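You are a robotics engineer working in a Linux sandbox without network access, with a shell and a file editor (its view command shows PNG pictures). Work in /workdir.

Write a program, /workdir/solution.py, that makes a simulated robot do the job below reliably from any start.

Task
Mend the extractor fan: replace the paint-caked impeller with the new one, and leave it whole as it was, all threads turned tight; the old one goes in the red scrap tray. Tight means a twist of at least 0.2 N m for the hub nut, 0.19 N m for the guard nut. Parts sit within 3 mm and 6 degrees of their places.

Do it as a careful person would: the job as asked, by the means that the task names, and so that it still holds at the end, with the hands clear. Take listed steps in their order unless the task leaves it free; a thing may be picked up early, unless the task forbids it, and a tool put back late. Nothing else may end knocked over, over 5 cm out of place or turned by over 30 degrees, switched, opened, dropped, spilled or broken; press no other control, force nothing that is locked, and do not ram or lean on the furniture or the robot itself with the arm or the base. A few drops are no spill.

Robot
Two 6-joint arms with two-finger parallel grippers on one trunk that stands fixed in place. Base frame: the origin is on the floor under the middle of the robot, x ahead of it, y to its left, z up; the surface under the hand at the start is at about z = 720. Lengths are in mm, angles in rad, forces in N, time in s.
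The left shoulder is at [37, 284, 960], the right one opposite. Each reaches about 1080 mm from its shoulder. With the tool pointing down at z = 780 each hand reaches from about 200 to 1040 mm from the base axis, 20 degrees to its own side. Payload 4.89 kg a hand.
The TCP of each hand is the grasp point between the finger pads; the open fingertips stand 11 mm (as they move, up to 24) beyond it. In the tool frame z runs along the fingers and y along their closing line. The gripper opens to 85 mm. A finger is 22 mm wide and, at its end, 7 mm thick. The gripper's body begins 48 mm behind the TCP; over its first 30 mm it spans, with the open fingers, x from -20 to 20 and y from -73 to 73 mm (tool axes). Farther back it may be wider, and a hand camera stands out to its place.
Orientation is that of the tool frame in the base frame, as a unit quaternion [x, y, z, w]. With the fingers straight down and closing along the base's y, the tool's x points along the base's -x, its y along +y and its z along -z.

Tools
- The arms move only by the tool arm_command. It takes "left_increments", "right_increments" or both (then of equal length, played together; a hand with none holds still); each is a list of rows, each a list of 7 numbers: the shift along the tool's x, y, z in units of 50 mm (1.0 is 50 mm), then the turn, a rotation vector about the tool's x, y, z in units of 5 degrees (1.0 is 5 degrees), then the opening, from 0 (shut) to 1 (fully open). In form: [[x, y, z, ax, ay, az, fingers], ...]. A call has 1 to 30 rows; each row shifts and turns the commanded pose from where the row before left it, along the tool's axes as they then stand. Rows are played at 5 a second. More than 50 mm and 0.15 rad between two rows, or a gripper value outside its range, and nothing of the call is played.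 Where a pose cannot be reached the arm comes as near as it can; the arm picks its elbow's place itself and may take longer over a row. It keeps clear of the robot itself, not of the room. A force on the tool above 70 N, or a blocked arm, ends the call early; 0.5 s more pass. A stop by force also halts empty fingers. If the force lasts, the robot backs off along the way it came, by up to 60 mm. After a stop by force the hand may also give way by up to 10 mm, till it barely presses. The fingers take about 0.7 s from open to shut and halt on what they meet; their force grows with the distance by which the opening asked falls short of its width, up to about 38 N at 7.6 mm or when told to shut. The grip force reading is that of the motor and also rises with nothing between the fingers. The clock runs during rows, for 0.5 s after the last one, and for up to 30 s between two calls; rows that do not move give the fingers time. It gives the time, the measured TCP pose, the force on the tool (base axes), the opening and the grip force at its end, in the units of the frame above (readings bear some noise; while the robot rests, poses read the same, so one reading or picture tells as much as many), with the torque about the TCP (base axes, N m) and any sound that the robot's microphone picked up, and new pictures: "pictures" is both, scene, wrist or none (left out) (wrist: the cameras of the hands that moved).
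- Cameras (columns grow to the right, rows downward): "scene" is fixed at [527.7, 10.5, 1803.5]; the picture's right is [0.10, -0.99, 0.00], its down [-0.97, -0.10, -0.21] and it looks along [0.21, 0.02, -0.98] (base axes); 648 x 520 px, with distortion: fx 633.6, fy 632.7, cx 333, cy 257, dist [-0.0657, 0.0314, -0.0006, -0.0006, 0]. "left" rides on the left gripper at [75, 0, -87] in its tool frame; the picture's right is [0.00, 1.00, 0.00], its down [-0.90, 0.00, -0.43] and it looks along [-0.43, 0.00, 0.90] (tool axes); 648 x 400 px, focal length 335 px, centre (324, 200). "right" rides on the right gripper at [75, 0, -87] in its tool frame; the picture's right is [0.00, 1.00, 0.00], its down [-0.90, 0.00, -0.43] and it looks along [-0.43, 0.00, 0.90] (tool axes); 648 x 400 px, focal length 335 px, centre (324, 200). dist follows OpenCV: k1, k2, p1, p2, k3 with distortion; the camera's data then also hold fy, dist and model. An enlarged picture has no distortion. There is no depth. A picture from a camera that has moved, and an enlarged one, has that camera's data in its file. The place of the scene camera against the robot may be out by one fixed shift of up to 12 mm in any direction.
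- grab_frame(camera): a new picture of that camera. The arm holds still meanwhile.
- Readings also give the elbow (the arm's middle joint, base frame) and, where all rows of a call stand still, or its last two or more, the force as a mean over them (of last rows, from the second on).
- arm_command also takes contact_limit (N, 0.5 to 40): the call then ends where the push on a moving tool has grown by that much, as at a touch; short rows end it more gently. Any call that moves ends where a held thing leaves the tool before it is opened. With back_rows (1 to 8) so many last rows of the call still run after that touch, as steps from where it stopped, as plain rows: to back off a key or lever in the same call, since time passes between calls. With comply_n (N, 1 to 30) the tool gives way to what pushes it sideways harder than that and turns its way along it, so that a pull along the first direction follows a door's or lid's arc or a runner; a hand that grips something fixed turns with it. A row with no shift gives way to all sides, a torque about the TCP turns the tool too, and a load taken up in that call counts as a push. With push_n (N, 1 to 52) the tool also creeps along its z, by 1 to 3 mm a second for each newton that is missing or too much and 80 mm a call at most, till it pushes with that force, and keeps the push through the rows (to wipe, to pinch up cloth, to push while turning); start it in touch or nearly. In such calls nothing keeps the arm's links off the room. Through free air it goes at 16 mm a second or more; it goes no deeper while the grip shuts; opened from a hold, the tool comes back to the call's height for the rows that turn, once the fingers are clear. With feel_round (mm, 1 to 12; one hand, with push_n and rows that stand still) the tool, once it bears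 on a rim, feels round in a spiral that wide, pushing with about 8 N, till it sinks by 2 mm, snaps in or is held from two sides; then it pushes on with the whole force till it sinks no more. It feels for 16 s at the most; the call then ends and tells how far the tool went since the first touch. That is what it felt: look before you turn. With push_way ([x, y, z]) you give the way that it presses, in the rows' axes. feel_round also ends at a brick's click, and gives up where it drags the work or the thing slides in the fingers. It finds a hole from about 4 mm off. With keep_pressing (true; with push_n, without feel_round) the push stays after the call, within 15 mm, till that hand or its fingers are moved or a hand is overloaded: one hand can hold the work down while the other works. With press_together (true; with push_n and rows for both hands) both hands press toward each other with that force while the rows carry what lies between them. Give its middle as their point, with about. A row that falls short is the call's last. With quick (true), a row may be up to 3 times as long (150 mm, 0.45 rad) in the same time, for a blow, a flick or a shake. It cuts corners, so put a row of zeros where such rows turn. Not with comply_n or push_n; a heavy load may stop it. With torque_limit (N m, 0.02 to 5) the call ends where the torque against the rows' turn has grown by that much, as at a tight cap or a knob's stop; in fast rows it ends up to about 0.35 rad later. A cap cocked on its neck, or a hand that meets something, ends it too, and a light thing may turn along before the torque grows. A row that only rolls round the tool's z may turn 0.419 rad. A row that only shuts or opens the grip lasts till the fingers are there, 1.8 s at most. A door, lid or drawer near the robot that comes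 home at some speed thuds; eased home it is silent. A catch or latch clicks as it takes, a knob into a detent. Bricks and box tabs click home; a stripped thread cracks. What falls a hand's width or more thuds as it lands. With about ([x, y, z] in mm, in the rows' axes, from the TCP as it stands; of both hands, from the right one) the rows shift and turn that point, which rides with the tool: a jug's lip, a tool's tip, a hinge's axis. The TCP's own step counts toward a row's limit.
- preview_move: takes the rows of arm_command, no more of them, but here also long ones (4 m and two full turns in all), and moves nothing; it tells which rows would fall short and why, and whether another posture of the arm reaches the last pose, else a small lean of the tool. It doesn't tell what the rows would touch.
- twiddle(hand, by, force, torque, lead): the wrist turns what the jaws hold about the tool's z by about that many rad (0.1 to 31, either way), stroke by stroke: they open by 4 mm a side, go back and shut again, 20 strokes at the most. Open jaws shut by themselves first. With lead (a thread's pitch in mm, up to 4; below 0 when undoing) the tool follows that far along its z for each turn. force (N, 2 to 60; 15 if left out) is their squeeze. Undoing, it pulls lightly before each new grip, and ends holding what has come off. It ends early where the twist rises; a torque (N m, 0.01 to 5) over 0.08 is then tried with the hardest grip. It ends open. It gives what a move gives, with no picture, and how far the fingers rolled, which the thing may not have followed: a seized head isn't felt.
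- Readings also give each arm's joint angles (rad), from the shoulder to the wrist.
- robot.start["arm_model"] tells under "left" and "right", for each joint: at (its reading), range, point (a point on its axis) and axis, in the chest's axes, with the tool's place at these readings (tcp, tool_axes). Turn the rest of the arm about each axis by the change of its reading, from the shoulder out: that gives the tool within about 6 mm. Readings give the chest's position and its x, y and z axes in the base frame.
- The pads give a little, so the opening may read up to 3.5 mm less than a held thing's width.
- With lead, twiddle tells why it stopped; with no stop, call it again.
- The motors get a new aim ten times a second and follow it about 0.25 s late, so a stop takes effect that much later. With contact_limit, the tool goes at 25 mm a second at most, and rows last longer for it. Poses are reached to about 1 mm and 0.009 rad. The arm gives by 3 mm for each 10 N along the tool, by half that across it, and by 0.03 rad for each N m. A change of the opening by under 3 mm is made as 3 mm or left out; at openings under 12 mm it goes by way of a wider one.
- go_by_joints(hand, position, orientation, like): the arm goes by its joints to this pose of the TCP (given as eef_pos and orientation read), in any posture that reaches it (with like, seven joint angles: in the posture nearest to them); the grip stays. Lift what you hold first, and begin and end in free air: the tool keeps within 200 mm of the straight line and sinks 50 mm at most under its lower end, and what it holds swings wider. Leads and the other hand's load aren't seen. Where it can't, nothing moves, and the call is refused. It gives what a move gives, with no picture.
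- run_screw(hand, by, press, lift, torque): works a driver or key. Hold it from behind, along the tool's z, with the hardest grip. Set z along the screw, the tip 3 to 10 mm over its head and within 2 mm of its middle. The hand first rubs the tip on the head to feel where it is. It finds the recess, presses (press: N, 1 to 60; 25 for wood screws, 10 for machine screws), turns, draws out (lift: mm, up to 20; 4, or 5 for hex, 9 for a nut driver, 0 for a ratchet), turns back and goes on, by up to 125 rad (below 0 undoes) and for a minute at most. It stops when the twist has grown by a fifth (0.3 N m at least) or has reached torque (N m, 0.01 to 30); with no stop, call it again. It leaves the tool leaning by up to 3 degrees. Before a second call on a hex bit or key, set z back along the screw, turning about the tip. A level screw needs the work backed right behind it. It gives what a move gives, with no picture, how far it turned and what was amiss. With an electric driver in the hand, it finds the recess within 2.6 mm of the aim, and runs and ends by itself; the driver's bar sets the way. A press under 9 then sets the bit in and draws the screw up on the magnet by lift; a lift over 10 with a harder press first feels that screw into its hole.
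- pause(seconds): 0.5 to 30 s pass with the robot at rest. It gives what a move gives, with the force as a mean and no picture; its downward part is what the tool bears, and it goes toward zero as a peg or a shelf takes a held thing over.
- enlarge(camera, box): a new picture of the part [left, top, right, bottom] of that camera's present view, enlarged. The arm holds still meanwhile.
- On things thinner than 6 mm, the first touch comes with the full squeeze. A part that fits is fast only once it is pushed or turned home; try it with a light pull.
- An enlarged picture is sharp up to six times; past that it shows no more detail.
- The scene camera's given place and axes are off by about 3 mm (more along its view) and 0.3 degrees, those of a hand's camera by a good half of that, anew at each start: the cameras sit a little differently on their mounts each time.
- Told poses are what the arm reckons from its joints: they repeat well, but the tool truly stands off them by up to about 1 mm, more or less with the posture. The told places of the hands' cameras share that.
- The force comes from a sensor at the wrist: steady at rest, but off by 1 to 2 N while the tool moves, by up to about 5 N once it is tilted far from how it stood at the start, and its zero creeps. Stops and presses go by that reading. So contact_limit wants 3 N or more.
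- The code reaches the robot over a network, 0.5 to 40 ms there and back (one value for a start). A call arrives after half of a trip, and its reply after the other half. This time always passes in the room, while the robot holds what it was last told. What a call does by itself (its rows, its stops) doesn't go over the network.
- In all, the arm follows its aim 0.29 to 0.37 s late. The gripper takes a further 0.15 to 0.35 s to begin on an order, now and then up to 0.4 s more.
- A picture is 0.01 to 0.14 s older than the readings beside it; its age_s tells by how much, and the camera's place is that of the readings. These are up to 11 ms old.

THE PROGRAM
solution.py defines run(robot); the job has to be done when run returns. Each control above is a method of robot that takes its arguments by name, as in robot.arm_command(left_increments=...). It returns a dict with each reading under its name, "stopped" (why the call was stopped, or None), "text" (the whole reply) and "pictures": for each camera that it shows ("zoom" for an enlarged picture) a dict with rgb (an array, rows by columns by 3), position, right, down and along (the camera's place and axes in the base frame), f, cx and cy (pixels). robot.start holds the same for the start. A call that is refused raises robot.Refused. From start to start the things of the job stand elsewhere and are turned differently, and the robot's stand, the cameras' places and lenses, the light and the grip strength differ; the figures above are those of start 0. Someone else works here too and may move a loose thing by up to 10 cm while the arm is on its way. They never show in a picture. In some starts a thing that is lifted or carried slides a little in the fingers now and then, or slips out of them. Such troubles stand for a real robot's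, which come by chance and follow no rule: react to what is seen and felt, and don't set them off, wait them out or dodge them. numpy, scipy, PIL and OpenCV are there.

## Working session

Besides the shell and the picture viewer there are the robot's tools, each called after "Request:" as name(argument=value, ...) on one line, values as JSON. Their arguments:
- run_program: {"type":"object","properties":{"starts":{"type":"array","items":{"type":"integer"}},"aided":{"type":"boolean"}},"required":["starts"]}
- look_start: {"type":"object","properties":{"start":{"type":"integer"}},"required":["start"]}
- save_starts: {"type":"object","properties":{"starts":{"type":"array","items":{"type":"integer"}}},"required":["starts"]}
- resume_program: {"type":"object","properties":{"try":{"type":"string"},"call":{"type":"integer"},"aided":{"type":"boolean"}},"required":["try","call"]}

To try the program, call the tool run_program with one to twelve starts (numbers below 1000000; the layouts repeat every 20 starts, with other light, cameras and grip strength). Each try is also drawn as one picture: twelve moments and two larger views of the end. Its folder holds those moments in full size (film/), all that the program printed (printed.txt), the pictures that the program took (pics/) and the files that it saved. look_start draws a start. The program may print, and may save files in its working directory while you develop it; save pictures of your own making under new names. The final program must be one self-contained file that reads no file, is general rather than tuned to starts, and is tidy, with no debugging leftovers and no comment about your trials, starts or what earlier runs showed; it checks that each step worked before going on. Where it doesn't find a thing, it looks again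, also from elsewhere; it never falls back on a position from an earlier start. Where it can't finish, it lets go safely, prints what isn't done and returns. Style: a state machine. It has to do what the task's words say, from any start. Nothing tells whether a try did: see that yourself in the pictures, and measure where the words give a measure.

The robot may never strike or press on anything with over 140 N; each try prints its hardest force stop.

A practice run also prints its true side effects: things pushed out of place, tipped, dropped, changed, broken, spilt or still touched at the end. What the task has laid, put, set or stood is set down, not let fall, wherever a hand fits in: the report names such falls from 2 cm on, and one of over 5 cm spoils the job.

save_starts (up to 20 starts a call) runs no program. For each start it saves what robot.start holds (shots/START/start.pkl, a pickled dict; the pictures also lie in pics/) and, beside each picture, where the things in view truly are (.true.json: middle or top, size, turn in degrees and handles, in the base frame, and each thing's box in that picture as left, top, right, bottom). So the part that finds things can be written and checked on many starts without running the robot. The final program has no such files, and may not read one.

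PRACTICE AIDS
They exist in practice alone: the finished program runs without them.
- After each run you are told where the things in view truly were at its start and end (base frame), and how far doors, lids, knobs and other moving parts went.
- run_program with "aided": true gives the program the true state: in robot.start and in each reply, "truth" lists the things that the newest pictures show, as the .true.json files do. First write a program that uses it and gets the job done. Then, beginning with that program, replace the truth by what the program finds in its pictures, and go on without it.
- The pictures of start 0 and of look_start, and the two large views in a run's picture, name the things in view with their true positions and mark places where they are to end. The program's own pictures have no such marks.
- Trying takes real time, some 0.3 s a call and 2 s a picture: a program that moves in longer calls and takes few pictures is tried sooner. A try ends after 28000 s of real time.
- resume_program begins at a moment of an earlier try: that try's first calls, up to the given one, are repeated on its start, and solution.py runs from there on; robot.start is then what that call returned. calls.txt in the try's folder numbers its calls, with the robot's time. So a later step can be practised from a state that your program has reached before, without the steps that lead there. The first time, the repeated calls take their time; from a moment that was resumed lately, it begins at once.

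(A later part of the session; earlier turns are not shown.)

```bash
cd /workdir && awk '/STATE tighten the first guard nut/,/STATE tighten the second/' runs/019_start3/log.txt | cut -c1-175 | tail -n +131 | sed -E 's/ e \[[^]]*\] \[[^]]*\]//' ; echo ------; awk '/STATE tighten the hub nut/,/STATE put on the guard/' runs/019_start0/log.txt | cut -c1-175 | tail -n 42 | sed -E 's/ e \[[^]]*\] \[[^]]*\]//'
```

```text
            T guard nut0 (822.0, 44.0, 813.0, -32.0, 0)
      feel screw_home<put_on_nut [-0.01  0.04] rel [-0.36  0.04]
  #766 r roll_to<screw_home         t=1116.5 n8 [823.1  43.9 831.3] F [0.1, 0.5, -0.3] Tz -0.18 gap 24.1 j6 -9 stopped in row 2 (right h
            T guard nut0 (822.0, 44.0, 813.0, -35.0, 0)
  #767 r screw_home<put_on_nut      t=1117.4 n1 [823.1  43.9 831.3] F [1.0, 1.5, 0.0] Tz 0.26 gap 24.1 j6 -8 
            T guard nut0 (822.0, 44.0, 813.0, -37.0, 0)
      feel screw_home<put_on_nut [0.39 0.03] rel [0.04 0.03]
  #771 r roll_to<screw_home         t=1121.3 n8 [823.1  43.9 831.2] F [1.1, -1.0, 0.0] Tz -0.24 gap 24.1 j6 -6 stopped in row 2 (right h
            T guard nut0 (822.0, 44.0, 813.0, -39.0, 0)
  #772 r screw_home<put_on_nut      t=1122.2 n1 [823.2  43.8 831.2] F [2.1, 0.9, -0.2] Tz 0.32 gap 24.1 j6 -3 
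            T guard nut0 (822.0, 44.0, 813.0, -41.0, 0)
      feel screw_home<put_on_nut [0.3  0.06] rel [-0.05  0.06]
  #776 r roll_to<screw_home         t=1126.0 n7 [823.2  43.8 831.2] F [1.3, 0.7, 0.0] Tz -0.28 gap 24.1 j6 -0 stopped in row 2 (right ha
            T guard nut0 (822.0, 44.0, 813.0, -44.0, 0)
  #777 r screw_home<put_on_nut      t=1126.9 n1 [823.2  43.7 831.2] F [1.1, -0.2, 0.2] Tz 0.39 gap 24.1 j6 1 
            T guard nut0 (822.0, 44.0, 813.0, -46.0, 0)
      feel screw_home<put_on_nut [0.35 0.07] rel [0.   0.07]
  #781 r roll_to<screw_home         t=1130.8 n7 [823.3  43.7 831.1] F [0.9, 0.5, -0.2] Tz -0.36 gap 24.1 j6 3 stopped in row 2 (right ha
            T fan guard (821.0, -42.0, 811.0, -90.0, 0)
            T guard nut0 (822.0, 44.0, 813.0, -48.0, 0)
  #782 r screw_home<put_on_nut      t=1131.6 n1 [823.3  43.7 831.1] F [0.8, -1.0, -0.1] Tz 0.39 gap 24.1 j6 5 
            T guard nut0 (822.0, 44.0, 813.0, -50.0, 0)
      feel screw_home<put_on_nut [0.07 0.12] rel [-0.28  0.12]
  #786 r screw_home<put_on_nut      t=1135.6 n1 [823.3  43.6 831. ] F [-0.4, -1.1, 0.4] Tz 0.47 gap 24.1 j6 9 
            T guard nut0 (822.0, 44.0, 813.0, -53.0, 0)
      feel screw_home<put_on_nut [0.18 0.16] rel [-0.17  0.16]
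  #790 r screw_home<put_on_nut      t=1139.5 n1 [823.4  43.5 831. ] F [1.4, 0.7, 0.0] Tz 0.51 gap 24.1 j6 13 
            T guard nut0 (822.0, 44.0, 813.0, -56.0, 0)
      feel screw_home<put_on_nut [0.31 0.21] rel [-0.04  0.21]
  #794 r screw_home<put_on_nut      t=1143.5 n1 [823.4  43.5 830.9] F [1.5, 0.3, -0.2] Tz 0.58 gap 24.4 j6 17 
            T guard nut0 (822.0, 44.0, 813.0, -60.0, 0)
      feel screw_home<put_on_nut [0.38 0.24] rel [0.03 0.24]
  #798 r screw_home<put_on_nut      t=1147.5 n1 [823.5  43.4 830.9] F [0.5, 0.6, -0.4] Tz 0.65 gap 24.4 j6 21 
            T guard nut0 (822.0, 44.0, 813.0, -64.0, 0)
      feel screw_home<put_on_nut [0.29 0.25] rel [-0.06  0.25]
  #802 r screw_home<put_on_nut      t=1151.4 n1 [823.5  43.4 830.8] F [-0.5, -0.7, 0.7] Tz 0.71 gap 24.4 j6 25 
            T hub nut (822.0, -42.0, 788.0, 169.0, 0)
            T guard nut0 (822.0, 44.0, 813.0, -67.0, 0)
      feel screw_home<put_on_nut [0.53 0.33] rel [0.18 0.33]
  #806 r open<release               t=1155.8 n1 [823.5  43.4 830.9] F [0.1, 0.2, -0.2] Tz -0.02 gap 45.2 j6 26 
            T guard nut0 (822.0, 44.0, 813.0, -68.0, 0)
  #807 r release<put_on_nut         t=1156.6 n1 [823.2  44.3 861.2] F [0.2, -0.4, -0.1] Tz -0.02 gap 45.2 j6 26 
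  #808 r open<measure               t=1157.5 n1 [823.2  44.3 860.9] F [0.5, -0.2, -0.4] Tz -0.01 gap 45.2 j6 26 
  #809 r travel<measure             t=1160.8 n13 [822.9  44.5 885.2] F [0.3, 0.2, -0.5] Tz -0.02 gap 45.2 j6 -58 
  #812 r measure<check_seated       t=1164.7 n11 [822.7  44.8 885.4] F [0.3, 0.2, -0.1] Tz -0.01 gap 45.2 j6 23 
      search GUARD_NUT v 81 near [823.09  44.26 800.46] best [820.69  45.46 800.46   0.   -91.85] [0.79 0.25 0.2  0.17] 0.0s
      search GUARD_NUT v 82 near [823.09  44.26 800.46] best [823.09  44.26 800.46   0.   -91.85] [0.69 0.25 0.25 0.21] 0.0s
      fit measure<check_seated GUARD_NUT v [81, 82] [820.93  44.28 804.26   0.44 -91.85] d [ 0.16  0.3  -0.09] stray 0.36 share 0.80
== STATE tighten the second guard nut call 814 real 1444
------
            T hub nut (827.0, -94.0, 788.0, 97.0, 0)
  #567 r screw_home<put_on_nut      t=828.3 n1 [827.3 -94.2 807.2] F [0.1, 0.0, 0.2] Tz 0.07 gap 25.9 j6 -147 
            T hub nut (827.0, -94.0, 788.0, 93.0, 0)
      feel screw_home<put_on_nut [0.39 0.03] rel [-0.41  0.03]
  #571 r roll_to<screw_home         t=832.3 n14 [827.3 -94.2 807.2] F [-0.1, -1.3, 0.6] Tz -0.17 gap 25.9 j6 -137 stopped in row 3 (righ
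            T hub nut (827.0, -94.0, 788.0, 83.0, 0)
  #572 r screw_home<put_on_nut      t=833.2 n1 [827.3 -94.3 807.2] F [0.6, 1.7, 0.2] Tz 0.22 gap 25.9 j6 -133 
            T hub nut (827.0, -94.0, 788.0, 79.0, 0)
      feel screw_home<put_on_nut [0.72 0.05] rel [-0.08  0.05]
  #576 r roll_to<screw_home         t=837.1 n13 [827.3 -94.3 807.2] F [0.3, 0.1, -0.5] Tz -0.24 gap 25.9 j6 -128 stopped in row 2 (right
            T hub nut (827.0, -94.0, 788.0, 75.0, 0)
  #577 r screw_home<put_on_nut      t=838.0 n1 [827.3 -94.3 807.1] F [1.7, 0.5, 0.5] Tz 0.28 gap 25.9 j6 -126 
            T hub nut (827.0, -94.0, 788.0, 72.0, 0)
      feel screw_home<put_on_nut [0.77 0.11] rel [-0.03  0.11]
  #581 r screw_home<put_on_nut      t=841.8 n1 [827.3 -94.3 807.1] F [1.1, -1.2, 0.0] Tz 0.33 gap 25.9 j6 -122 
            T hub nut (827.0, -94.0, 788.0, 69.0, 0)
      feel screw_home<put_on_nut [0.84 0.09] rel [0.03 0.09]
  #585 r screw_home<put_on_nut      t=845.7 n1 [827.3 -94.3 807.1] F [1.1, 0.9, 0.5] Tz 0.36 gap 25.9 j6 -118 
            T hub nut (827.0, -94.0, 788.0, 65.0, 0)
      feel screw_home<put_on_nut [0.97 0.11] rel [0.16 0.11]
  #589 r screw_home<put_on_nut      t=849.5 n1 [827.3 -94.3 807.1] F [-1.7, -0.5, 1.9] Tz 0.46 gap 25.9 j6 -114 
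            T hub nut (827.0, -94.0, 788.0, 61.0, 0)
      feel screw_home<put_on_nut [1.27 0.18] rel [0.46 0.18]
  #593 r screw_home<put_on_nut      t=853.4 n1 [827.3 -94.3 807.1] F [0.4, 0.0, 0.5] Tz 0.45 gap 25.9 j6 -110 
            T hub nut (827.0, -94.0, 788.0, 58.0, 0)
      feel screw_home<put_on_nut [1.27 0.2 ] rel [0.46 0.2 ]
  #597 r screw_home<put_on_nut      t=857.4 n1 [827.2 -94.3 807.1] F [1.5, -0.1, -0.3] Tz 0.6 gap 25.9 j6 -106 
            T hub nut (827.0, -94.0, 788.0, 54.0, 0)
      feel screw_home<put_on_nut [0.88 0.24] rel [0.08 0.24]
  #601 r screw_home<put_on_nut      t=861.2 n1 [827.2 -94.3 807. ] F [0.3, -0.4, 0.5] Tz 0.56 gap 25.9 j6 -103 
            T hub nut (827.0, -94.0, 788.0, 51.0, 0)
      feel screw_home<put_on_nut [1.17 0.32] rel [0.37 0.32]
  #605 r open<release               t=865.5 n1 [827.3 -94.3 806.9] F [0.4, -0.2, 0.6] Tz 0.0 gap 46.1 j6 -101 
            T hub nut (827.0, -94.0, 788.0, 50.0, 0)
  #606 r release<put_on_nut         t=866.3 n1 [827.1 -94.3 836.8] F [0.1, 0.4, 0.0] Tz -0.03 gap 46.1 j6 -101 
  #607 r open<measure               t=867.2 n1 [827.2 -94.1 837.2] F [0.4, 0.1, 0.3] Tz -0.03 gap 46.1 j6 -101 
  #608 r travel<measure             t=869.2 n7 [827.1 -94.6 861.6] F [0.6, -0.1, 0.2] Tz -0.01 gap 46.1 j6 -68 
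  #611 r measure<check_seated       t=873.1 n11 [827.1 -94.6 861.9] F [0.1, 0.0, 0.3] Tz -0.02 gap 46.1 j6 14 
      search HUB_NUT v 63 near [826.94 -95.18 777.45] best [828.24 -92.58 777.45   0.    26.51] [0.83 0.31 0.24 0.21] 0.0s
      search HUB_NUT v 64 near [826.94 -95.18 777.45] best [828.89 -93.23 777.45   0.    26.51] [0.76 0.25 0.22 0.19] 0.0s
      fit measure<check_seated HUB_NUT v [63, 64] [828.34 -93.84 780.12   1.92  26.49] d [ 0.18 -0.59  1.26] stray 1.43 share 0.71
== STATE put on the guard call 613 real 1038
```

```bash
cd /workdir && grep -A40 "torque grew" runs/010_start4/printed.txt | grep -E "tighten|hub nut" | cut -c1-200; echo; for r in 011 012; do echo == $r; cut -c1-200 runs/${r}_start4/printed.txt | head -40; done
```

```text
      T hub nut [775.0, -145.0, 788.0] 137.0 0 [780.0, 796.0]
tighten t=701.1/159 p [775.1, -144.8, 803.7] rv [-0.12 -0.24 68.08] F [0.1, 0.3, -0.1] T [-0.06, -0.06, 0.03] gap 25.5 gf 40.2 j6 -0.997 stop 
      T hub nut [775.0, -145.0, 788.0] 136.0 0 [780.0, 796.0]
tighten t=702.6/161 p [775.1, -144.8, 803.7] rv [-0.12 -0.24 64.11] F [0.0, -0.1, 0.0] T [0.0, -0.04, 0.01] gap 25.5 gf 40.8 j6 -0.927 stop 
      T hub nut [775.0, -145.0, 788.0] 132.0 0 [780.0, 796.0]
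tighten t=704.1/164 p [775.1, -144.8, 803.7] rv [-0.12 -0.24 59.9 ] F [-0.2, 0.0, 0.2] T [-0.03, -0.04, 0.02] gap 25.5 gf 40.7 j6 -0.853 stop 
      T hub nut [775.0, -145.0, 788.0] 127.0 0 [780.0, 796.0]
tighten t=705.6/166 p [775.1, -144.9, 803.7] rv [-0.12 -0.24 55.95] F [-0.4, 0.1, 0.3] T [-0.02, -0.09, 0.01] gap 25.5 gf 41.1 j6 -0.785 stop 
      T hub nut [775.0, -145.0, 788.0] 124.0 0 [780.0, 796.0]
tighten t=707.1/169 p [775.2, -144.9, 803.7] rv [-0.12 -0.12 51.95] F [-0.3, -0.2, -0.1] T [0.02, -0.08, 0.04] gap 25.5 gf 41.4 j6 -0.716 stop 
      T hub nut [775.0, -145.0, 788.0] 119.0 0 [780.0, 796.0]
tighten t=708.6/171 p [775.2, -144.9, 803.7] rv [-0.12 -0.24 47.9 ] F [-0.2, 0.1, 0.1] T [-0.03, -0.06, 0.04] gap 25.5 gf 40.9 j6 -0.644 stop 
      T hub nut [775.0, -145.0, 788.0] 115.0 0 [780.0, 796.0]

== 011
tighten t=710.1/124 p [775.2, -144.8, 803.8] rv [-0.12 -0.12 41.94] F [-0.2, 0.1, 0.2] T [-0.02, -0.06, 0.03] gap 25.5 gf 41.0 j6 -0.539 stop 
      T hub nut [775.0, -145.0, 788.0] 109.0 0 [780.0, 796.0]
      T paint-caked impeller [775.0, -149.0, 768.0] -107.0 0 [756.0, 780.0]
tighten t=711.6/127 p [775.2, -144.8, 803.8] rv [-0.12 -0.12 35.89] F [0.0, 0.2, -0.2] T [-0.04, -0.04, 0.02] gap 25.5 gf 41.2 j6 -0.435 stop 
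      T hub nut [775.0, -145.0, 788.0] 103.0 0 [780.0, 796.0]
      T paint-caked impeller [774.0, -148.0, 768.0] -111.0 0 [756.0, 780.0]
tighten t=713.1/129 p [775.3, -144.8, 803.7] rv [-0.12 -0.12 29.91] F [-0.5, -0.1, -0.3] T [0.01, -0.12, 0.04] gap 25.5 gf 40.5 j6 -0.33 stop 
      T hub nut [775.0, -145.0, 788.0] 97.0 0 [780.0, 796.0]
      T paint-caked impeller [774.0, -148.0, 768.0] -116.0 0 [756.0, 780.0]
tighten t=714.6/132 p [775.3, -144.9, 803.7] rv [-0.12 -0.12 24.13] F [0.1, -0.3, -0.1] T [0.04, -0.04, 0.04] gap 25.5 gf 40.5 j6 -0.23 stop 
      T hub nut [775.0, -145.0, 788.0] 92.0 0 [780.0, 796.0]
      T paint-caked impeller [774.0, -148.0, 768.0] -122.0 0 [756.0, 780.0]
tighten t=716.1/134 p [775.3, -144.9, 803.7] rv [-0.12 -0.12 17.95] F [-0.5, 0.0, -0.2] T [-0.03, -0.12, 0.02] gap 25.5 gf 40.9 j6 -0.12 stop 
      T hub nut [775.0, -145.0, 788.0] 85.0 0 [780.0, 796.0]
      T paint-caked impeller [774.0, -148.0, 768.0] -127.0 0 [756.0, 780.0]
tighten t=717.6/137 p [775.3, -144.9, 803.7] rv [-0.11 -0.11 11.93] F [-0.9, -0.1, 0.2] T [0.0, -0.13, 0.02] gap 25.5 gf 40.1 j6 -0.017 stop 
      T hub nut [775.0, -145.0, 788.0] 79.0 0 [780.0, 796.0]
      T paint-caked impeller [773.0, -148.0, 768.0] -132.0 0 [756.0, 780.0]
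tighten t=719.1/139 p [775.3, -145.0, 803.7] rv [-0.11 -0.11  6.07] F [-0.3, -0.1, -0.1] T [-0.01, -0.05, 0.01] gap 25.5 gf 41.0 j6 0.086 stop 
      T hub nut [775.0, -145.0, 788.0] 74.0 0 [780.0, 796.0]
      T paint-caked impeller [773.0, -148.0, 768.0] -137.0 0 [756.0, 780.0]
tighten t=720.6/141 p [775.3, -145.0, 803.7] rv [ 0.   -0.11  0.11] F [-0.3, 0.4, 0.3] T [-0.07, -0.07, 0.01] gap 25.5 gf 41.2 j6 0.188 stop 
      T hub nut [775.0, -145.0, 788.0] 68.0 0 [780.0, 796.0]
      T paint-caked impeller [773.0, -147.0, 768.0] -141.0 0 [756.0, 780.0]
tighten t=722.1/144 p [775.3, -145.0, 803.7] rv [ 0.   -0.11 -6.07] F [-0.4, 0.2, -0.2] T [-0.01, -0.11, 0.02] gap 25.5 gf 41.4 j6 0.297 stop 
      T hub nut [775.0, -145.0, 788.0] 61.0 0 [780.0, 796.0]
      T paint-caked impeller [773.0, -147.0, 768.0] -147.0 0 [756.0, 780.0]
tighten t=723.6/146 p [775.3, -145.1, 803.7] rv [  0.    -0.11 -12.17] F [-0.3, 0.1, -0.1] T [-0.06, -0.09, 0.02] gap 25.5 gf 40.6 j6 0.405 stop 
      T hub nut [775.0, -145.0, 788.0] 55.0 0 [780.0, 796.0]
      T paint-caked impeller [773.0, -147.0, 768.0] -152.0 0 [756.0, 780.0]
tighten t=725.1/149 p [775.3, -145.1, 803.7] rv [  0.    -0.12 -17.83] F [-0.6, 0.3, -0.1] T [-0.06, -0.07, 0.04] gap 25.5 gf 40.9 j6 0.504 stop 
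      T hub nut [775.0, -145.0, 788.0] 50.0 0 [780.0, 796.0]
      T paint-caked impeller [772.0, -147.0, 768.0] -156.0 0 [756.0, 780.0]
tighten t=726.6/152 p [775.3, -145.1, 803.7] rv [  0.     0.   -24.01] F [-0.5, 0.2, -0.3] T [-0.01, -0.08, 0.03] gap 25.5 gf 41.0 j6 0.611 stop 
      T hub nut [775.0, -145.0, 788.0] 44.0 0 [780.0, 796.0]
      T paint-caked impeller [772.0, -147.0, 768.0] -162.0 0 [756.0, 780.0]
tighten t=728.1/154 p [775.3, -145.2, 803.7] rv [  0.     0.   -30.02] F [-0.3, 0.5, -0.1] T [0.04, -0.04, 0.01] gap 25.5 gf 41.1 j6 0.716 stop 
      T hub nut [775.0, -145.0, 788.0] 38.0 0 [780.0, 796.0]
      T paint-caked impeller [772.0, -146.0, 768.0] -166.0 0 [756.0, 780.0]
tighten t=729.6/156 p [775.3, -145.2, 803.7] rv [  0.     0.   -35.75] F [-0.1, 0.2, -0.3] T [-0.05, -0.05, 0.03] gap 25.5 gf 40.9 j6 0.817 stop 
== 012
grip t=733.9/44 p [775.1, -144.9, 803.8] rv [  0.    0.  -47.9] F [-0.6, 0.2, -0.1] T [-0.02, -0.1, 0.0] gap 38.7 gf 0.1 j6 1.028 stop 
go t=738.0/47 p [775.1, -144.9, 809.3] rv [-0.13 -0.13 85.7 ] F [-0.3, 0.0, -0.7] T [0.02, -0.05, -0.02] gap 38.7 gf 0.0 j6 -1.304 stop 
grip t=739.3/48 p [774.9, -144.8, 809.4] rv [-0.13 -0.13 85.7 ] F [-1.4, 0.3, -0.5] T [0.02, -0.05, -0.01] gap 26.1 gf 40.5 j6 -1.306 stop 
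tighten t=740.8/51 p [775.3, -145.1, 809.1] rv [-0.23 -0.11  5.84] F [-0.1, -0.3, -0.6] T [0.01, -0.03, 0.07] gap 26.1 gf 40.9 j6 0.089 stop 
      T hub nut [775.0, -145.0, 788.0] -61.0 0 [780.0, 796.0]
      T paint-caked impeller [772.0, -146.0, 768.0] -174.0 0 [756.0, 780.0]
tighten t=742.3/52 p [775.3, -145.1, 809.1] rv [-0.23  0.   -0.23] F [-0.8, 0.1, -0.2] T [-0.03, -0.11, 0.05] gap 26.1 gf 40.9 j6 0.195 stop 
      T hub nut [775.0, -145.0, 788.0] -67.0 0 [780.0, 796.0]
tighten t=743.8/54 p [775.3, -145.2, 809.1] rv [-0.23  0.   -6.07] F [-0.3, 0.2, -0.5] T [-0.11, -0.07, 0.09] gap 26.1 gf 40.2 j6 0.298 stop 
      T hub nut [775.0, -145.0, 788.0] -73.0 0 [780.0, 796.0]
tighten t=745.3/56 p [775.3, -145.2, 809.1] rv [ -0.23   0.   -11.93] F [-0.9, 1.2, -0.3] T [-0.05, -0.24, 0.2] gap 26.1 gf 40.8 j6 0.4 stop 
      T hub nut [775.0, -145.0, 788.0] -79.0 0 [780.0, 796.0]
tighten t=746.8/59 p [775.3, -145.2, 809.1] rv [ -0.23  -0.12 -17.95] F [0.6, -0.6, -0.5] T [0.01, -0.23, 0.25] gap 26.1 gf 40.8 j6 0.504 stop 
      T hub nut [775.0, -145.0, 788.0] -84.0 0 [780.0, 796.0]
tighten t=748.3/62 p [775.3, -145.3, 809.1] rv [ -0.12  -0.12 -23.65] F [0.5, 0.2, -0.6] T [0.07, -0.28, 0.27] gap 26.1 gf 40.7 j6 0.606 stop 
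      T hub nut [775.0, -145.0, 788.0] -90.0 0 [780.0, 796.0]
tighten t=749.8/64 p [775.3, -145.3, 809.1] rv [ -0.23   0.   -29.66] F [-1.2, 0.0, 0.4] T [0.04, -0.21, 0.35] gap 26.1 gf 41.1 j6 0.71 stop 
      T hub nut [775.0, -145.0, 788.0] -96.0 0 [780.0, 796.0]
tighten t=751.3/67 p [775.2, -145.3, 809.1] rv [ -0.23  -0.12 -35.64] F [-2.6, -0.9, 1.2] T [0.07, -0.05, 0.39] gap 26.1 gf 40.5 j6 0.813 stop 
      T hub nut [775.0, -145.0, 788.0] -101.0 0 [780.0, 796.0]
tighten t=752.8/69 p [775.2, -145.3, 809.1] rv [ -0.35  -0.35 -41.33] F [1.3, -2.2, -0.6] T [-0.21, 0.21, 0.56] gap 26.1 gf 40.9 j6 0.915 stop 
      T hub nut [775.0, -145.0, 788.0] -107.0 0 [780.0, 796.0]
tighten t=754.3/71 p [775.1, -145.3, 809.0] rv [ -0.12   0.   -47.28] F [-1.2, -3.0, 1.1] T [0.01, -0.36, 0.56] gap 26.4 gf 40.8 j6 1.018 stop 
      T hub nut [775.0, -145.0, 788.0] -112.0 0 [780.0, 796.0]
tighten t=755.8/73 p [775.0, -145.2, 809.0] rv [ -0.12  -0.12 -53.39] F [1.0, 1.1, -0.5] T [-0.15, 0.21, 0.53] gap 26.7 gf 41.1 j6 1.124 stop 
      T hub nut [775.0, -145.0, 788.0] -115.0 0 [780.0, 796.0]
tighten t=757.3/75 p [774.9, -145.1, 808.9] rv [  0.    -0.24 -59.49] F [-1.7, -0.5, 1.4] T [0.01, 0.16, 0.43] gap 27.6 gf 41.1 j6 1.23 stop 
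      T hub nut [775.0, -145.0, 788.0] -116.0 0 [780.0, 796.0]
tighten t=758.8/77 p [774.8, -145.0, 808.8] rv [  0.    -0.24 -65.66] F [1.3, 0.3, -0.2] T [-0.07, 0.03, 0.44] gap 27.9 gf 41.4 j6 1.339 stop 
      T hub nut [775.0, -145.0, 788.0] -116.0 0 [780.0, 796.0]
tighten t=760.3/79 p [774.8, -145.0, 808.8] rv [ -0.12  -0.12 -71.86] F [1.2, 0.5, 0.1] T [-0.07, 0.09, 0.28] gap 27.9 gf 40.6 j6 1.449 stop 
      T hub nut [775.0, -145.0, 788.0] -116.0 0 [780.0, 796.0]
tighten t=761.8/81 p [774.9, -144.9, 808.8] rv [ -0.12  -0.12 -77.91] F [-0.4, 0.2, -0.1] T [0.04, -0.3, 0.15] gap 27.6 gf 40.8 j6 1.553 stop 
      T hub nut [775.0, -145.0, 788.0] -116.0 0 [780.0, 796.0]
tighten t=763.3/83 p [774.9, -144.9, 808.6] rv [ -0.13  -0.13 -84.32] F [-0.6, 0.0, -0.1] T [0.09, -0.33, 0.01] gap 27.3 gf 40.9 j6 1.665 stop 
      T hub nut [775.0, -145.0, 788.0] -116.0 0 [780.0, 796.0]
tighten t=764.8/85 p [774.9, -144.8, 808.7] rv [ -0.13  -0.13 -90.65] F [-1.6, -0.1, 0.8] T [0.04, -0.17, -0.1] gap 26.4 gf 40.4 j6 1.775 stop 
      T hub nut [775.0, -145.0, 788.0] -116.0 0 [780.0, 796.0]
tighten t=766.3/88 p [774.9, -144.7, 808.7] rv [ -0.13  -0.26 -95.27] F [0.6, 0.4, -0.1] T [0.11, 0.29, 0.46] gap 26.1 gf 41.0 j6 1.857 stop 
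      T hub nut [775.0, -145.0, 788.0] -117.0 0 [780.0, 796.0]
```

```bash
cd /workdir && wc -l src/*.py && cat build.sh && cat src/a_geometry.py src/b_shapes.py src/d_arm.py
```

```text
   78 src/a_geometry.py
  101 src/b_shapes.py
  201 src/c_vision.py
  168 src/d_arm.py
  485 src/e_job.py
   99 src/z_dev.py
 1132 total
#!/bin/bash
# ./build.sh final | dev [extra python line]
cd /workdir
cat src/a_*.py src/b_*.py src/c_*.py src/d_*.py src/e_*.py > solution.py
if [ "$1" = dev ]; then cat src/z_dev.py >> solution.py; echo "$2" >> solution.py; fi
python3 -m py_compile solution.py && python3 -m pyflakes solution.py 2>/dev/null | head
from contextlib import suppress
from dataclasses import dataclass
from functools import partial, reduce

import cv2
import numpy as np
from scipy.ndimage import maximum_filter1d
from scipy.optimize import least_squares
from scipy.spatial.transform import Rotation

# ---------------------------------------------------------------------------------------------
# Geometry. Poses are 4 x 4 matrices; lengths are in mm and angles in degrees.
# ---------------------------------------------------------------------------------------------

inv = np.linalg.inv


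def shift(x=0.0, y=0.0, z=0.0):
    pose = np.eye(4)
    pose[:3, 3] = x, y, z
    return pose


def turn(x=0.0, y=0.0, z=0.0):
    pose = np.eye(4)
    pose[:3, :3] = Rotation.from_rotvec([x, y, z], degrees=True).as_matrix()
    return pose


def nudge(six):
    return shift(*six[:3]) @ turn(*six[3:])


def place(pose):
    return pose[:3, 3].copy()


def rotvec(pose):
    return Rotation.from_matrix(pose[:3, :3]).as_rotvec(degrees=True)


def heading(pose):
    return np.degrees(np.arctan2(pose[1, 0], pose[0, 0]))


def tilt(pose):
    return np.degrees(np.arccos(np.clip(pose[2, 2], -1, 1)))


def level(pose):
    return shift(*place(pose)) @ turn(z=heading(pose))


def apply(pose, points):
    return np.asarray(points, float) @ pose[:3, :3].T + pose[:3, 3]


def apart(a, b):
    """Distance between two poses as seen from above."""
    return np.hypot(*(a[:2, 3] - b[:2, 3]))


def line(start, goal, pace):
    """Poses from after start up to goal, at most pace and 8 degrees apart."""
    offset, swing = place(goal) - place(start), rotvec(inv(start) @ goal)
    count = int(max(np.linalg.norm(offset) / pace, np.linalg.norm(swing) / 8)) + 1
    return [shift(*offset * share) @ start @ turn(*swing * share)
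            for share in np.arange(1, count + 1) / count]


def wrap(angle, period=360.0):
    return (angle + period / 2) % period - period / 2


def unit(vectors):
    return vectors / np.maximum(np.linalg.norm(vectors, axis=-1, keepdims=True), 1e-9)


# ---------------------------------------------------------------------------------------------
# Shapes. Each part has its origin under its middle, on what it stands on.
# ---------------------------------------------------------------------------------------------

STUD_SPAN = 86.0
PLATE_TOP = 4.0
RING_TOP, STUD_TOP = 74.0, 83.0
MOTOR_TOP, SHAFT_TOP = 28.0, 59.0
TAB_TOP, BOSS_TOP = 3.0, 18.0
NUT_TOP, HUB_TOP = 16.0, 24.0
TRAY_FLOOR, TRAY_TOP = 4.0, 30.0


def circle(radius, z, count, x=0.0):
    """Edge points as rows of place and direction."""
    angle = np.linspace(0, 2 * np.pi, count, endpoint=False)
    cos, sin, zero = np.cos(angle), np.sin(angle), np.zeros(count)
    return np.column_stack([x + radius * cos, radius * sin, zero + z, -sin, cos, zero])


def chain(corners, spacing):
    corners = np.array(corners, float)
    rows = []
    for start, end in zip(corners, corners[1:]):
        count = max(1, round(np.linalg.norm(end - start) / spacing))
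        rows += [[*(start + (end - start) * (i + 0.5) / count), *unit(end - start)]
                 for i in range(count)]
    return np.array(rows)


def moved(pose, edges):
    return np.hstack([apply(pose, edges[:, :3]), edges[:, 3:] @ pose[:3, :3].T])


def repeated(edges, count):
    return np.vstack([moved(turn(z=360 * i / count), edges) for i in range(count)])


class Shape:
    """The edges of a part, and upright cylinders (x, radius, top) of it that may hide them."""

    def __init__(self, edges, period, solids=()):
        self.edges = np.vstack(edges)
        self.period = period
        self.solids = solids
        self.radius = np.hypot(*self.edges[:, :2].T).max()

    def shown_to(self, eye):
        points = self.edges[:, :3]
        ray = eye - points
        shown = np.ones(len(points), bool)
        for x, radius, top in self.solids:
            rise = np.clip((top - points[:, 2]) / np.maximum(ray[:, 2], 1), 0, 1)
            path = points[:, :2] + np.linspace(0, 1, 12)[:, None, None] * rise[:, None] * ray[:, :2]
            inside = (np.linalg.norm(path - [x, 0], axis=2) < radius).any(axis=0)
            shown &= ~(inside & (points[:, 2] < top - 2))
        return shown


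def stray(shape, a, b):
    """How far the edges of a shape lie apart between two poses, at the most."""
    points = shape.edges[:, :3] if shape.period else [[0, 0, 0], [0, 0, NUT_TOP]]
    return np.linalg.norm(apply(a, points) - apply(b, points), axis=1).max()


def blade_edges():
    half = [(20, 8.6), (49.6, 18.1), (52, 18.3), (55, 17.5), (58.4, 14.5), (60.8, 8.9), (62.1, 2)]
    outline = half + [(u, -v) for u, v in reversed(half)]
    return repeated(chain([(u, v, 8.6 + 0.28 * v) for u, v in outline], 6), 5)


def box_edges(x, y, z, corner):
    return repeated(np.vstack([chain([(x, corner - y, z), (x, y - corner, z)], 6),
                               chain([(x - corner, y, z), (corner - x, y, z)], 6)]), 2)


def nut_edges(radius):
    return np.vstack([circle(3.0, NUT_TOP, 24), circle(radius, NUT_TOP, 36)])


def on_studs(edges, z):
    return repeated(moved(shift(STUD_SPAN, 0, z), edges), 2)


PLATE_EDGES = box_edges(100, 80, PLATE_TOP, 3)
TAB_EDGES = np.vstack([circle(4.0, TAB_TOP, 20),
                       chain([(-10, 10, TAB_TOP), (12, 10, TAB_TOP), (12, -10, TAB_TOP),
                              (-10, -10, TAB_TOP)], 4)])
HOUSING_SOLIDS = [(0, 76, RING_TOP + 5), (STUD_SPAN, 16, RING_TOP + 10),
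                  (-STUD_SPAN, 16, RING_TOP + 10)]

CLOSED_FAN = Shape([PLATE_EDGES, on_studs(nut_edges(12.0), RING_TOP + TAB_TOP)], 180, HOUSING_SOLIDS)
BASE_PLATE = Shape([PLATE_EDGES], 180, HOUSING_SOLIDS)
GUARD = Shape([on_studs(TAB_EDGES, 0), circle(17.5, BOSS_TOP, 40)], 180, [(0, 21, BOSS_TOP)])
GUARD_NUT = Shape([nut_edges(12.0)], None)
HUB_NUT = Shape([nut_edges(13.0)], None)
IMPELLER = Shape([blade_edges(), circle(4.3, HUB_TOP, 24), circle(19, HUB_TOP, 40)], 72,
                 [(0, 20, HUB_TOP)])
TRAY = Shape([box_edges(82, 82, TRAY_TOP, 12)], 90)


# ---------------------------------------------------------------------------------------------
# Parts and arms.
# ---------------------------------------------------------------------------------------------

DOWN = turn(y=180)
STROKE_END = 157.5
TOUCH = 4.0


class Setback(Exception):
    """A step went wrong in a way that a fresh attempt may mend."""


@dataclass(eq=False)
class Part:
    name: str
    shape: Shape
    top: float
    red: bool = None
    width: float = 0.0          # between the fingers
    depth: float = 0.0          # of the fingertips under its top
    seat: np.ndarray = None     # its place in the housing
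    peg: float = 0.0            # top of the stud or shaft that it goes over, in the housing
    spot: tuple = None          # where it is put aside, from the fan
    seated: bool = False
    pose: np.ndarray = None     # where it was last known to be

    @property
    def height(self):
        """Of its highest point, over the floor."""
        return place(self.pose)[2] + self.top + self.shape.radius * np.sin(np.radians(tilt(self.pose)))

    def hull(self, pose):
        """Points of a body that encloses the part."""
        edges = self.shape.edges[:, :3] * [1, 1, 0]
        rim = circle(0.75 * self.shape.radius, 0, 16)[:, :3]
        foot = np.vstack([edges + 3 * unit(edges), rim])
        return apply(pose, np.vstack([foot, foot + [0, 0, self.top / 2], edges / 2 + [0, 0, self.top]]))


class Arm:
    """An arm with its gripper and its camera.

    stance is the tool's orientation at work, heel how far its lowest point lies off its axis.
    """

    def __init__(self, robot, side, stance, heel, home):
        self.robot, self.side, self.stance, self.heel = robot, side, stance, heel
        self.reply = robot.start
        self.base = np.add(robot.start["chest position"], robot.start["arm_model"][side]["point"][0])
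        self.home = shift(*home) @ stance
        self.aim = self.pose
        self.opening = 1.0
        self.trim = np.eye(4)
        self.first_view = View(robot.start["pictures"][side], self.pose, self.gap, self.trim)
        self.load, self.held, self.zero = None, None, np.zeros(2)

    def reading(self, name):
        return self.reply[f"{self.side}_{name}"]

    @property
    def pose(self):
        pose = shift(*self.reading("eef_pos"))
        pose[:3, :3] = Rotation.from_quat(self.reading("orientation")).as_matrix()
        return pose

    @property
    def gap(self):
        return self.reading("finger_gap")

    @property
    def roll(self):
        return np.degrees(self.reading("joint angles")[-1])

    def pause(self):
        self.reply = self.robot.pause(seconds=0.5)

    def feel(self, count):
        """The mean upward force and the mean twist about the upright, with the arm at rest."""
        samples = []
        for _ in range(count):
            self.pause()
            samples.append([self.reading("mean force")[2], self.reading("wrist_torque")[2]])
        return np.mean(samples, axis=0)

    def play(self, steps, **options):
        """Play steps given in the tool's frame; tells whether a limit in options ended them."""
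        rows = [[*(place(step) / 50).tolist(), *(rotvec(step) / 5).tolist(), float(self.opening)]
                for step in steps]
        for first in range(0, len(rows), 30):
            self.reply = self.robot.arm_command(
                **{f"{self.side}_increments": rows[first:first + 30]}, pictures="none", **options)
            if self.reply["stopped"]:
                break
        stopped = self.reply["stopped"]
        self.aim = self.pose if stopped or "push_n" in options else reduce(np.matmul, steps, self.aim)
        if self.load:
            self.check_load(stopped)
        if stopped and not options:
            raise Setback(f"the {self.side} arm was {stopped}")
        return bool(stopped)

    def check_load(self, stopped):
        part = self.load
        part.pose = self.pose @ self.held
        if stopped and "left the tool" in stopped:
            self.pause()
        if self.gap < part.width - 7:
            self.load = None
            raise Setback(f"the {part.name} slipped out of the fingers")

    def move(self, *goals, pace=40.0, **options):
        """Go through the goals in straight lines, by at most pace in each row."""
        poses = [self.aim]
        for goal in goals:
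            poses += line(poses[-1], goal, pace)
        return self.play([inv(a) @ b for a, b in zip(poses, poses[1:])], **options)

    def rise(self, height, **options):
        return self.move(shift(z=height) @ self.aim, **options)

    def settle(self, goal):
        """Come down on a goal, and again with the error taken out, until the tool is right on it."""
        for _ in range(4):
            self.move(shift(z=8) @ goal, goal, pace=15)
            if apart(self.pose, goal) < 0.4 and np.linalg.norm(rotvec(inv(goal) @ self.pose)) < 0.35:
                return
            self.aim = self.pose

    def twist(self, angle, lead=0.0, **options):
        """Roll the wrist, clockwise as the tool looks, and advance by lead for each full turn."""
        count = int(abs(angle) / 23) + 1
        return self.play([shift(z=lead * angle / count / 360) @ turn(z=angle / count)] * count, **options)

    def roll_to(self, roll, lead=0.0, **options):
        return self.twist(roll - self.roll, lead, **options)

    def open(self, gap):
        self.load, opening = None, min(gap / 85, 1.0)
        if opening != self.opening:
            self.opening = opening
            self.play([np.eye(4)])

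    def shut_on(self, part):
        self.open(0)
        if abs(self.gap - part.width) > 5:
            raise Setback(f"the fingers missed the {part.name}")
        self.load = part

    def look(self, part=None):
        """A view from the hand's camera; of a part, enlarged round its last known place."""
        self.pause()
        if part is None:
            picture = self.robot.grab_frame(camera=self.side)["pictures"][self.side]
        else:
            middle = apply(self.first_view.tool @ inv(self.pose @ self.trim) @ part.pose, [0, 0, part.top])
            half = (part.shape.radius + 14) * self.first_view.scale(middle) * np.array([1.62, 1])
            size = np.array(self.first_view.open.shape[::-1])
            half = np.minimum(half, size / 2)
            centre = np.clip(self.first_view.project(middle), half, size - half)
            box = [int(edge) for edge in (*(centre - half), *(centre + half))]
            picture = self.robot.enlarge(camera=self.side, box=box)["pictures"]["zoom"]
        view = View(picture, self.pose, self.gap, self.trim)
        if self.load and self.load is not part:
            view.cover(self.load.hull(self.load.pose))
        return view
```

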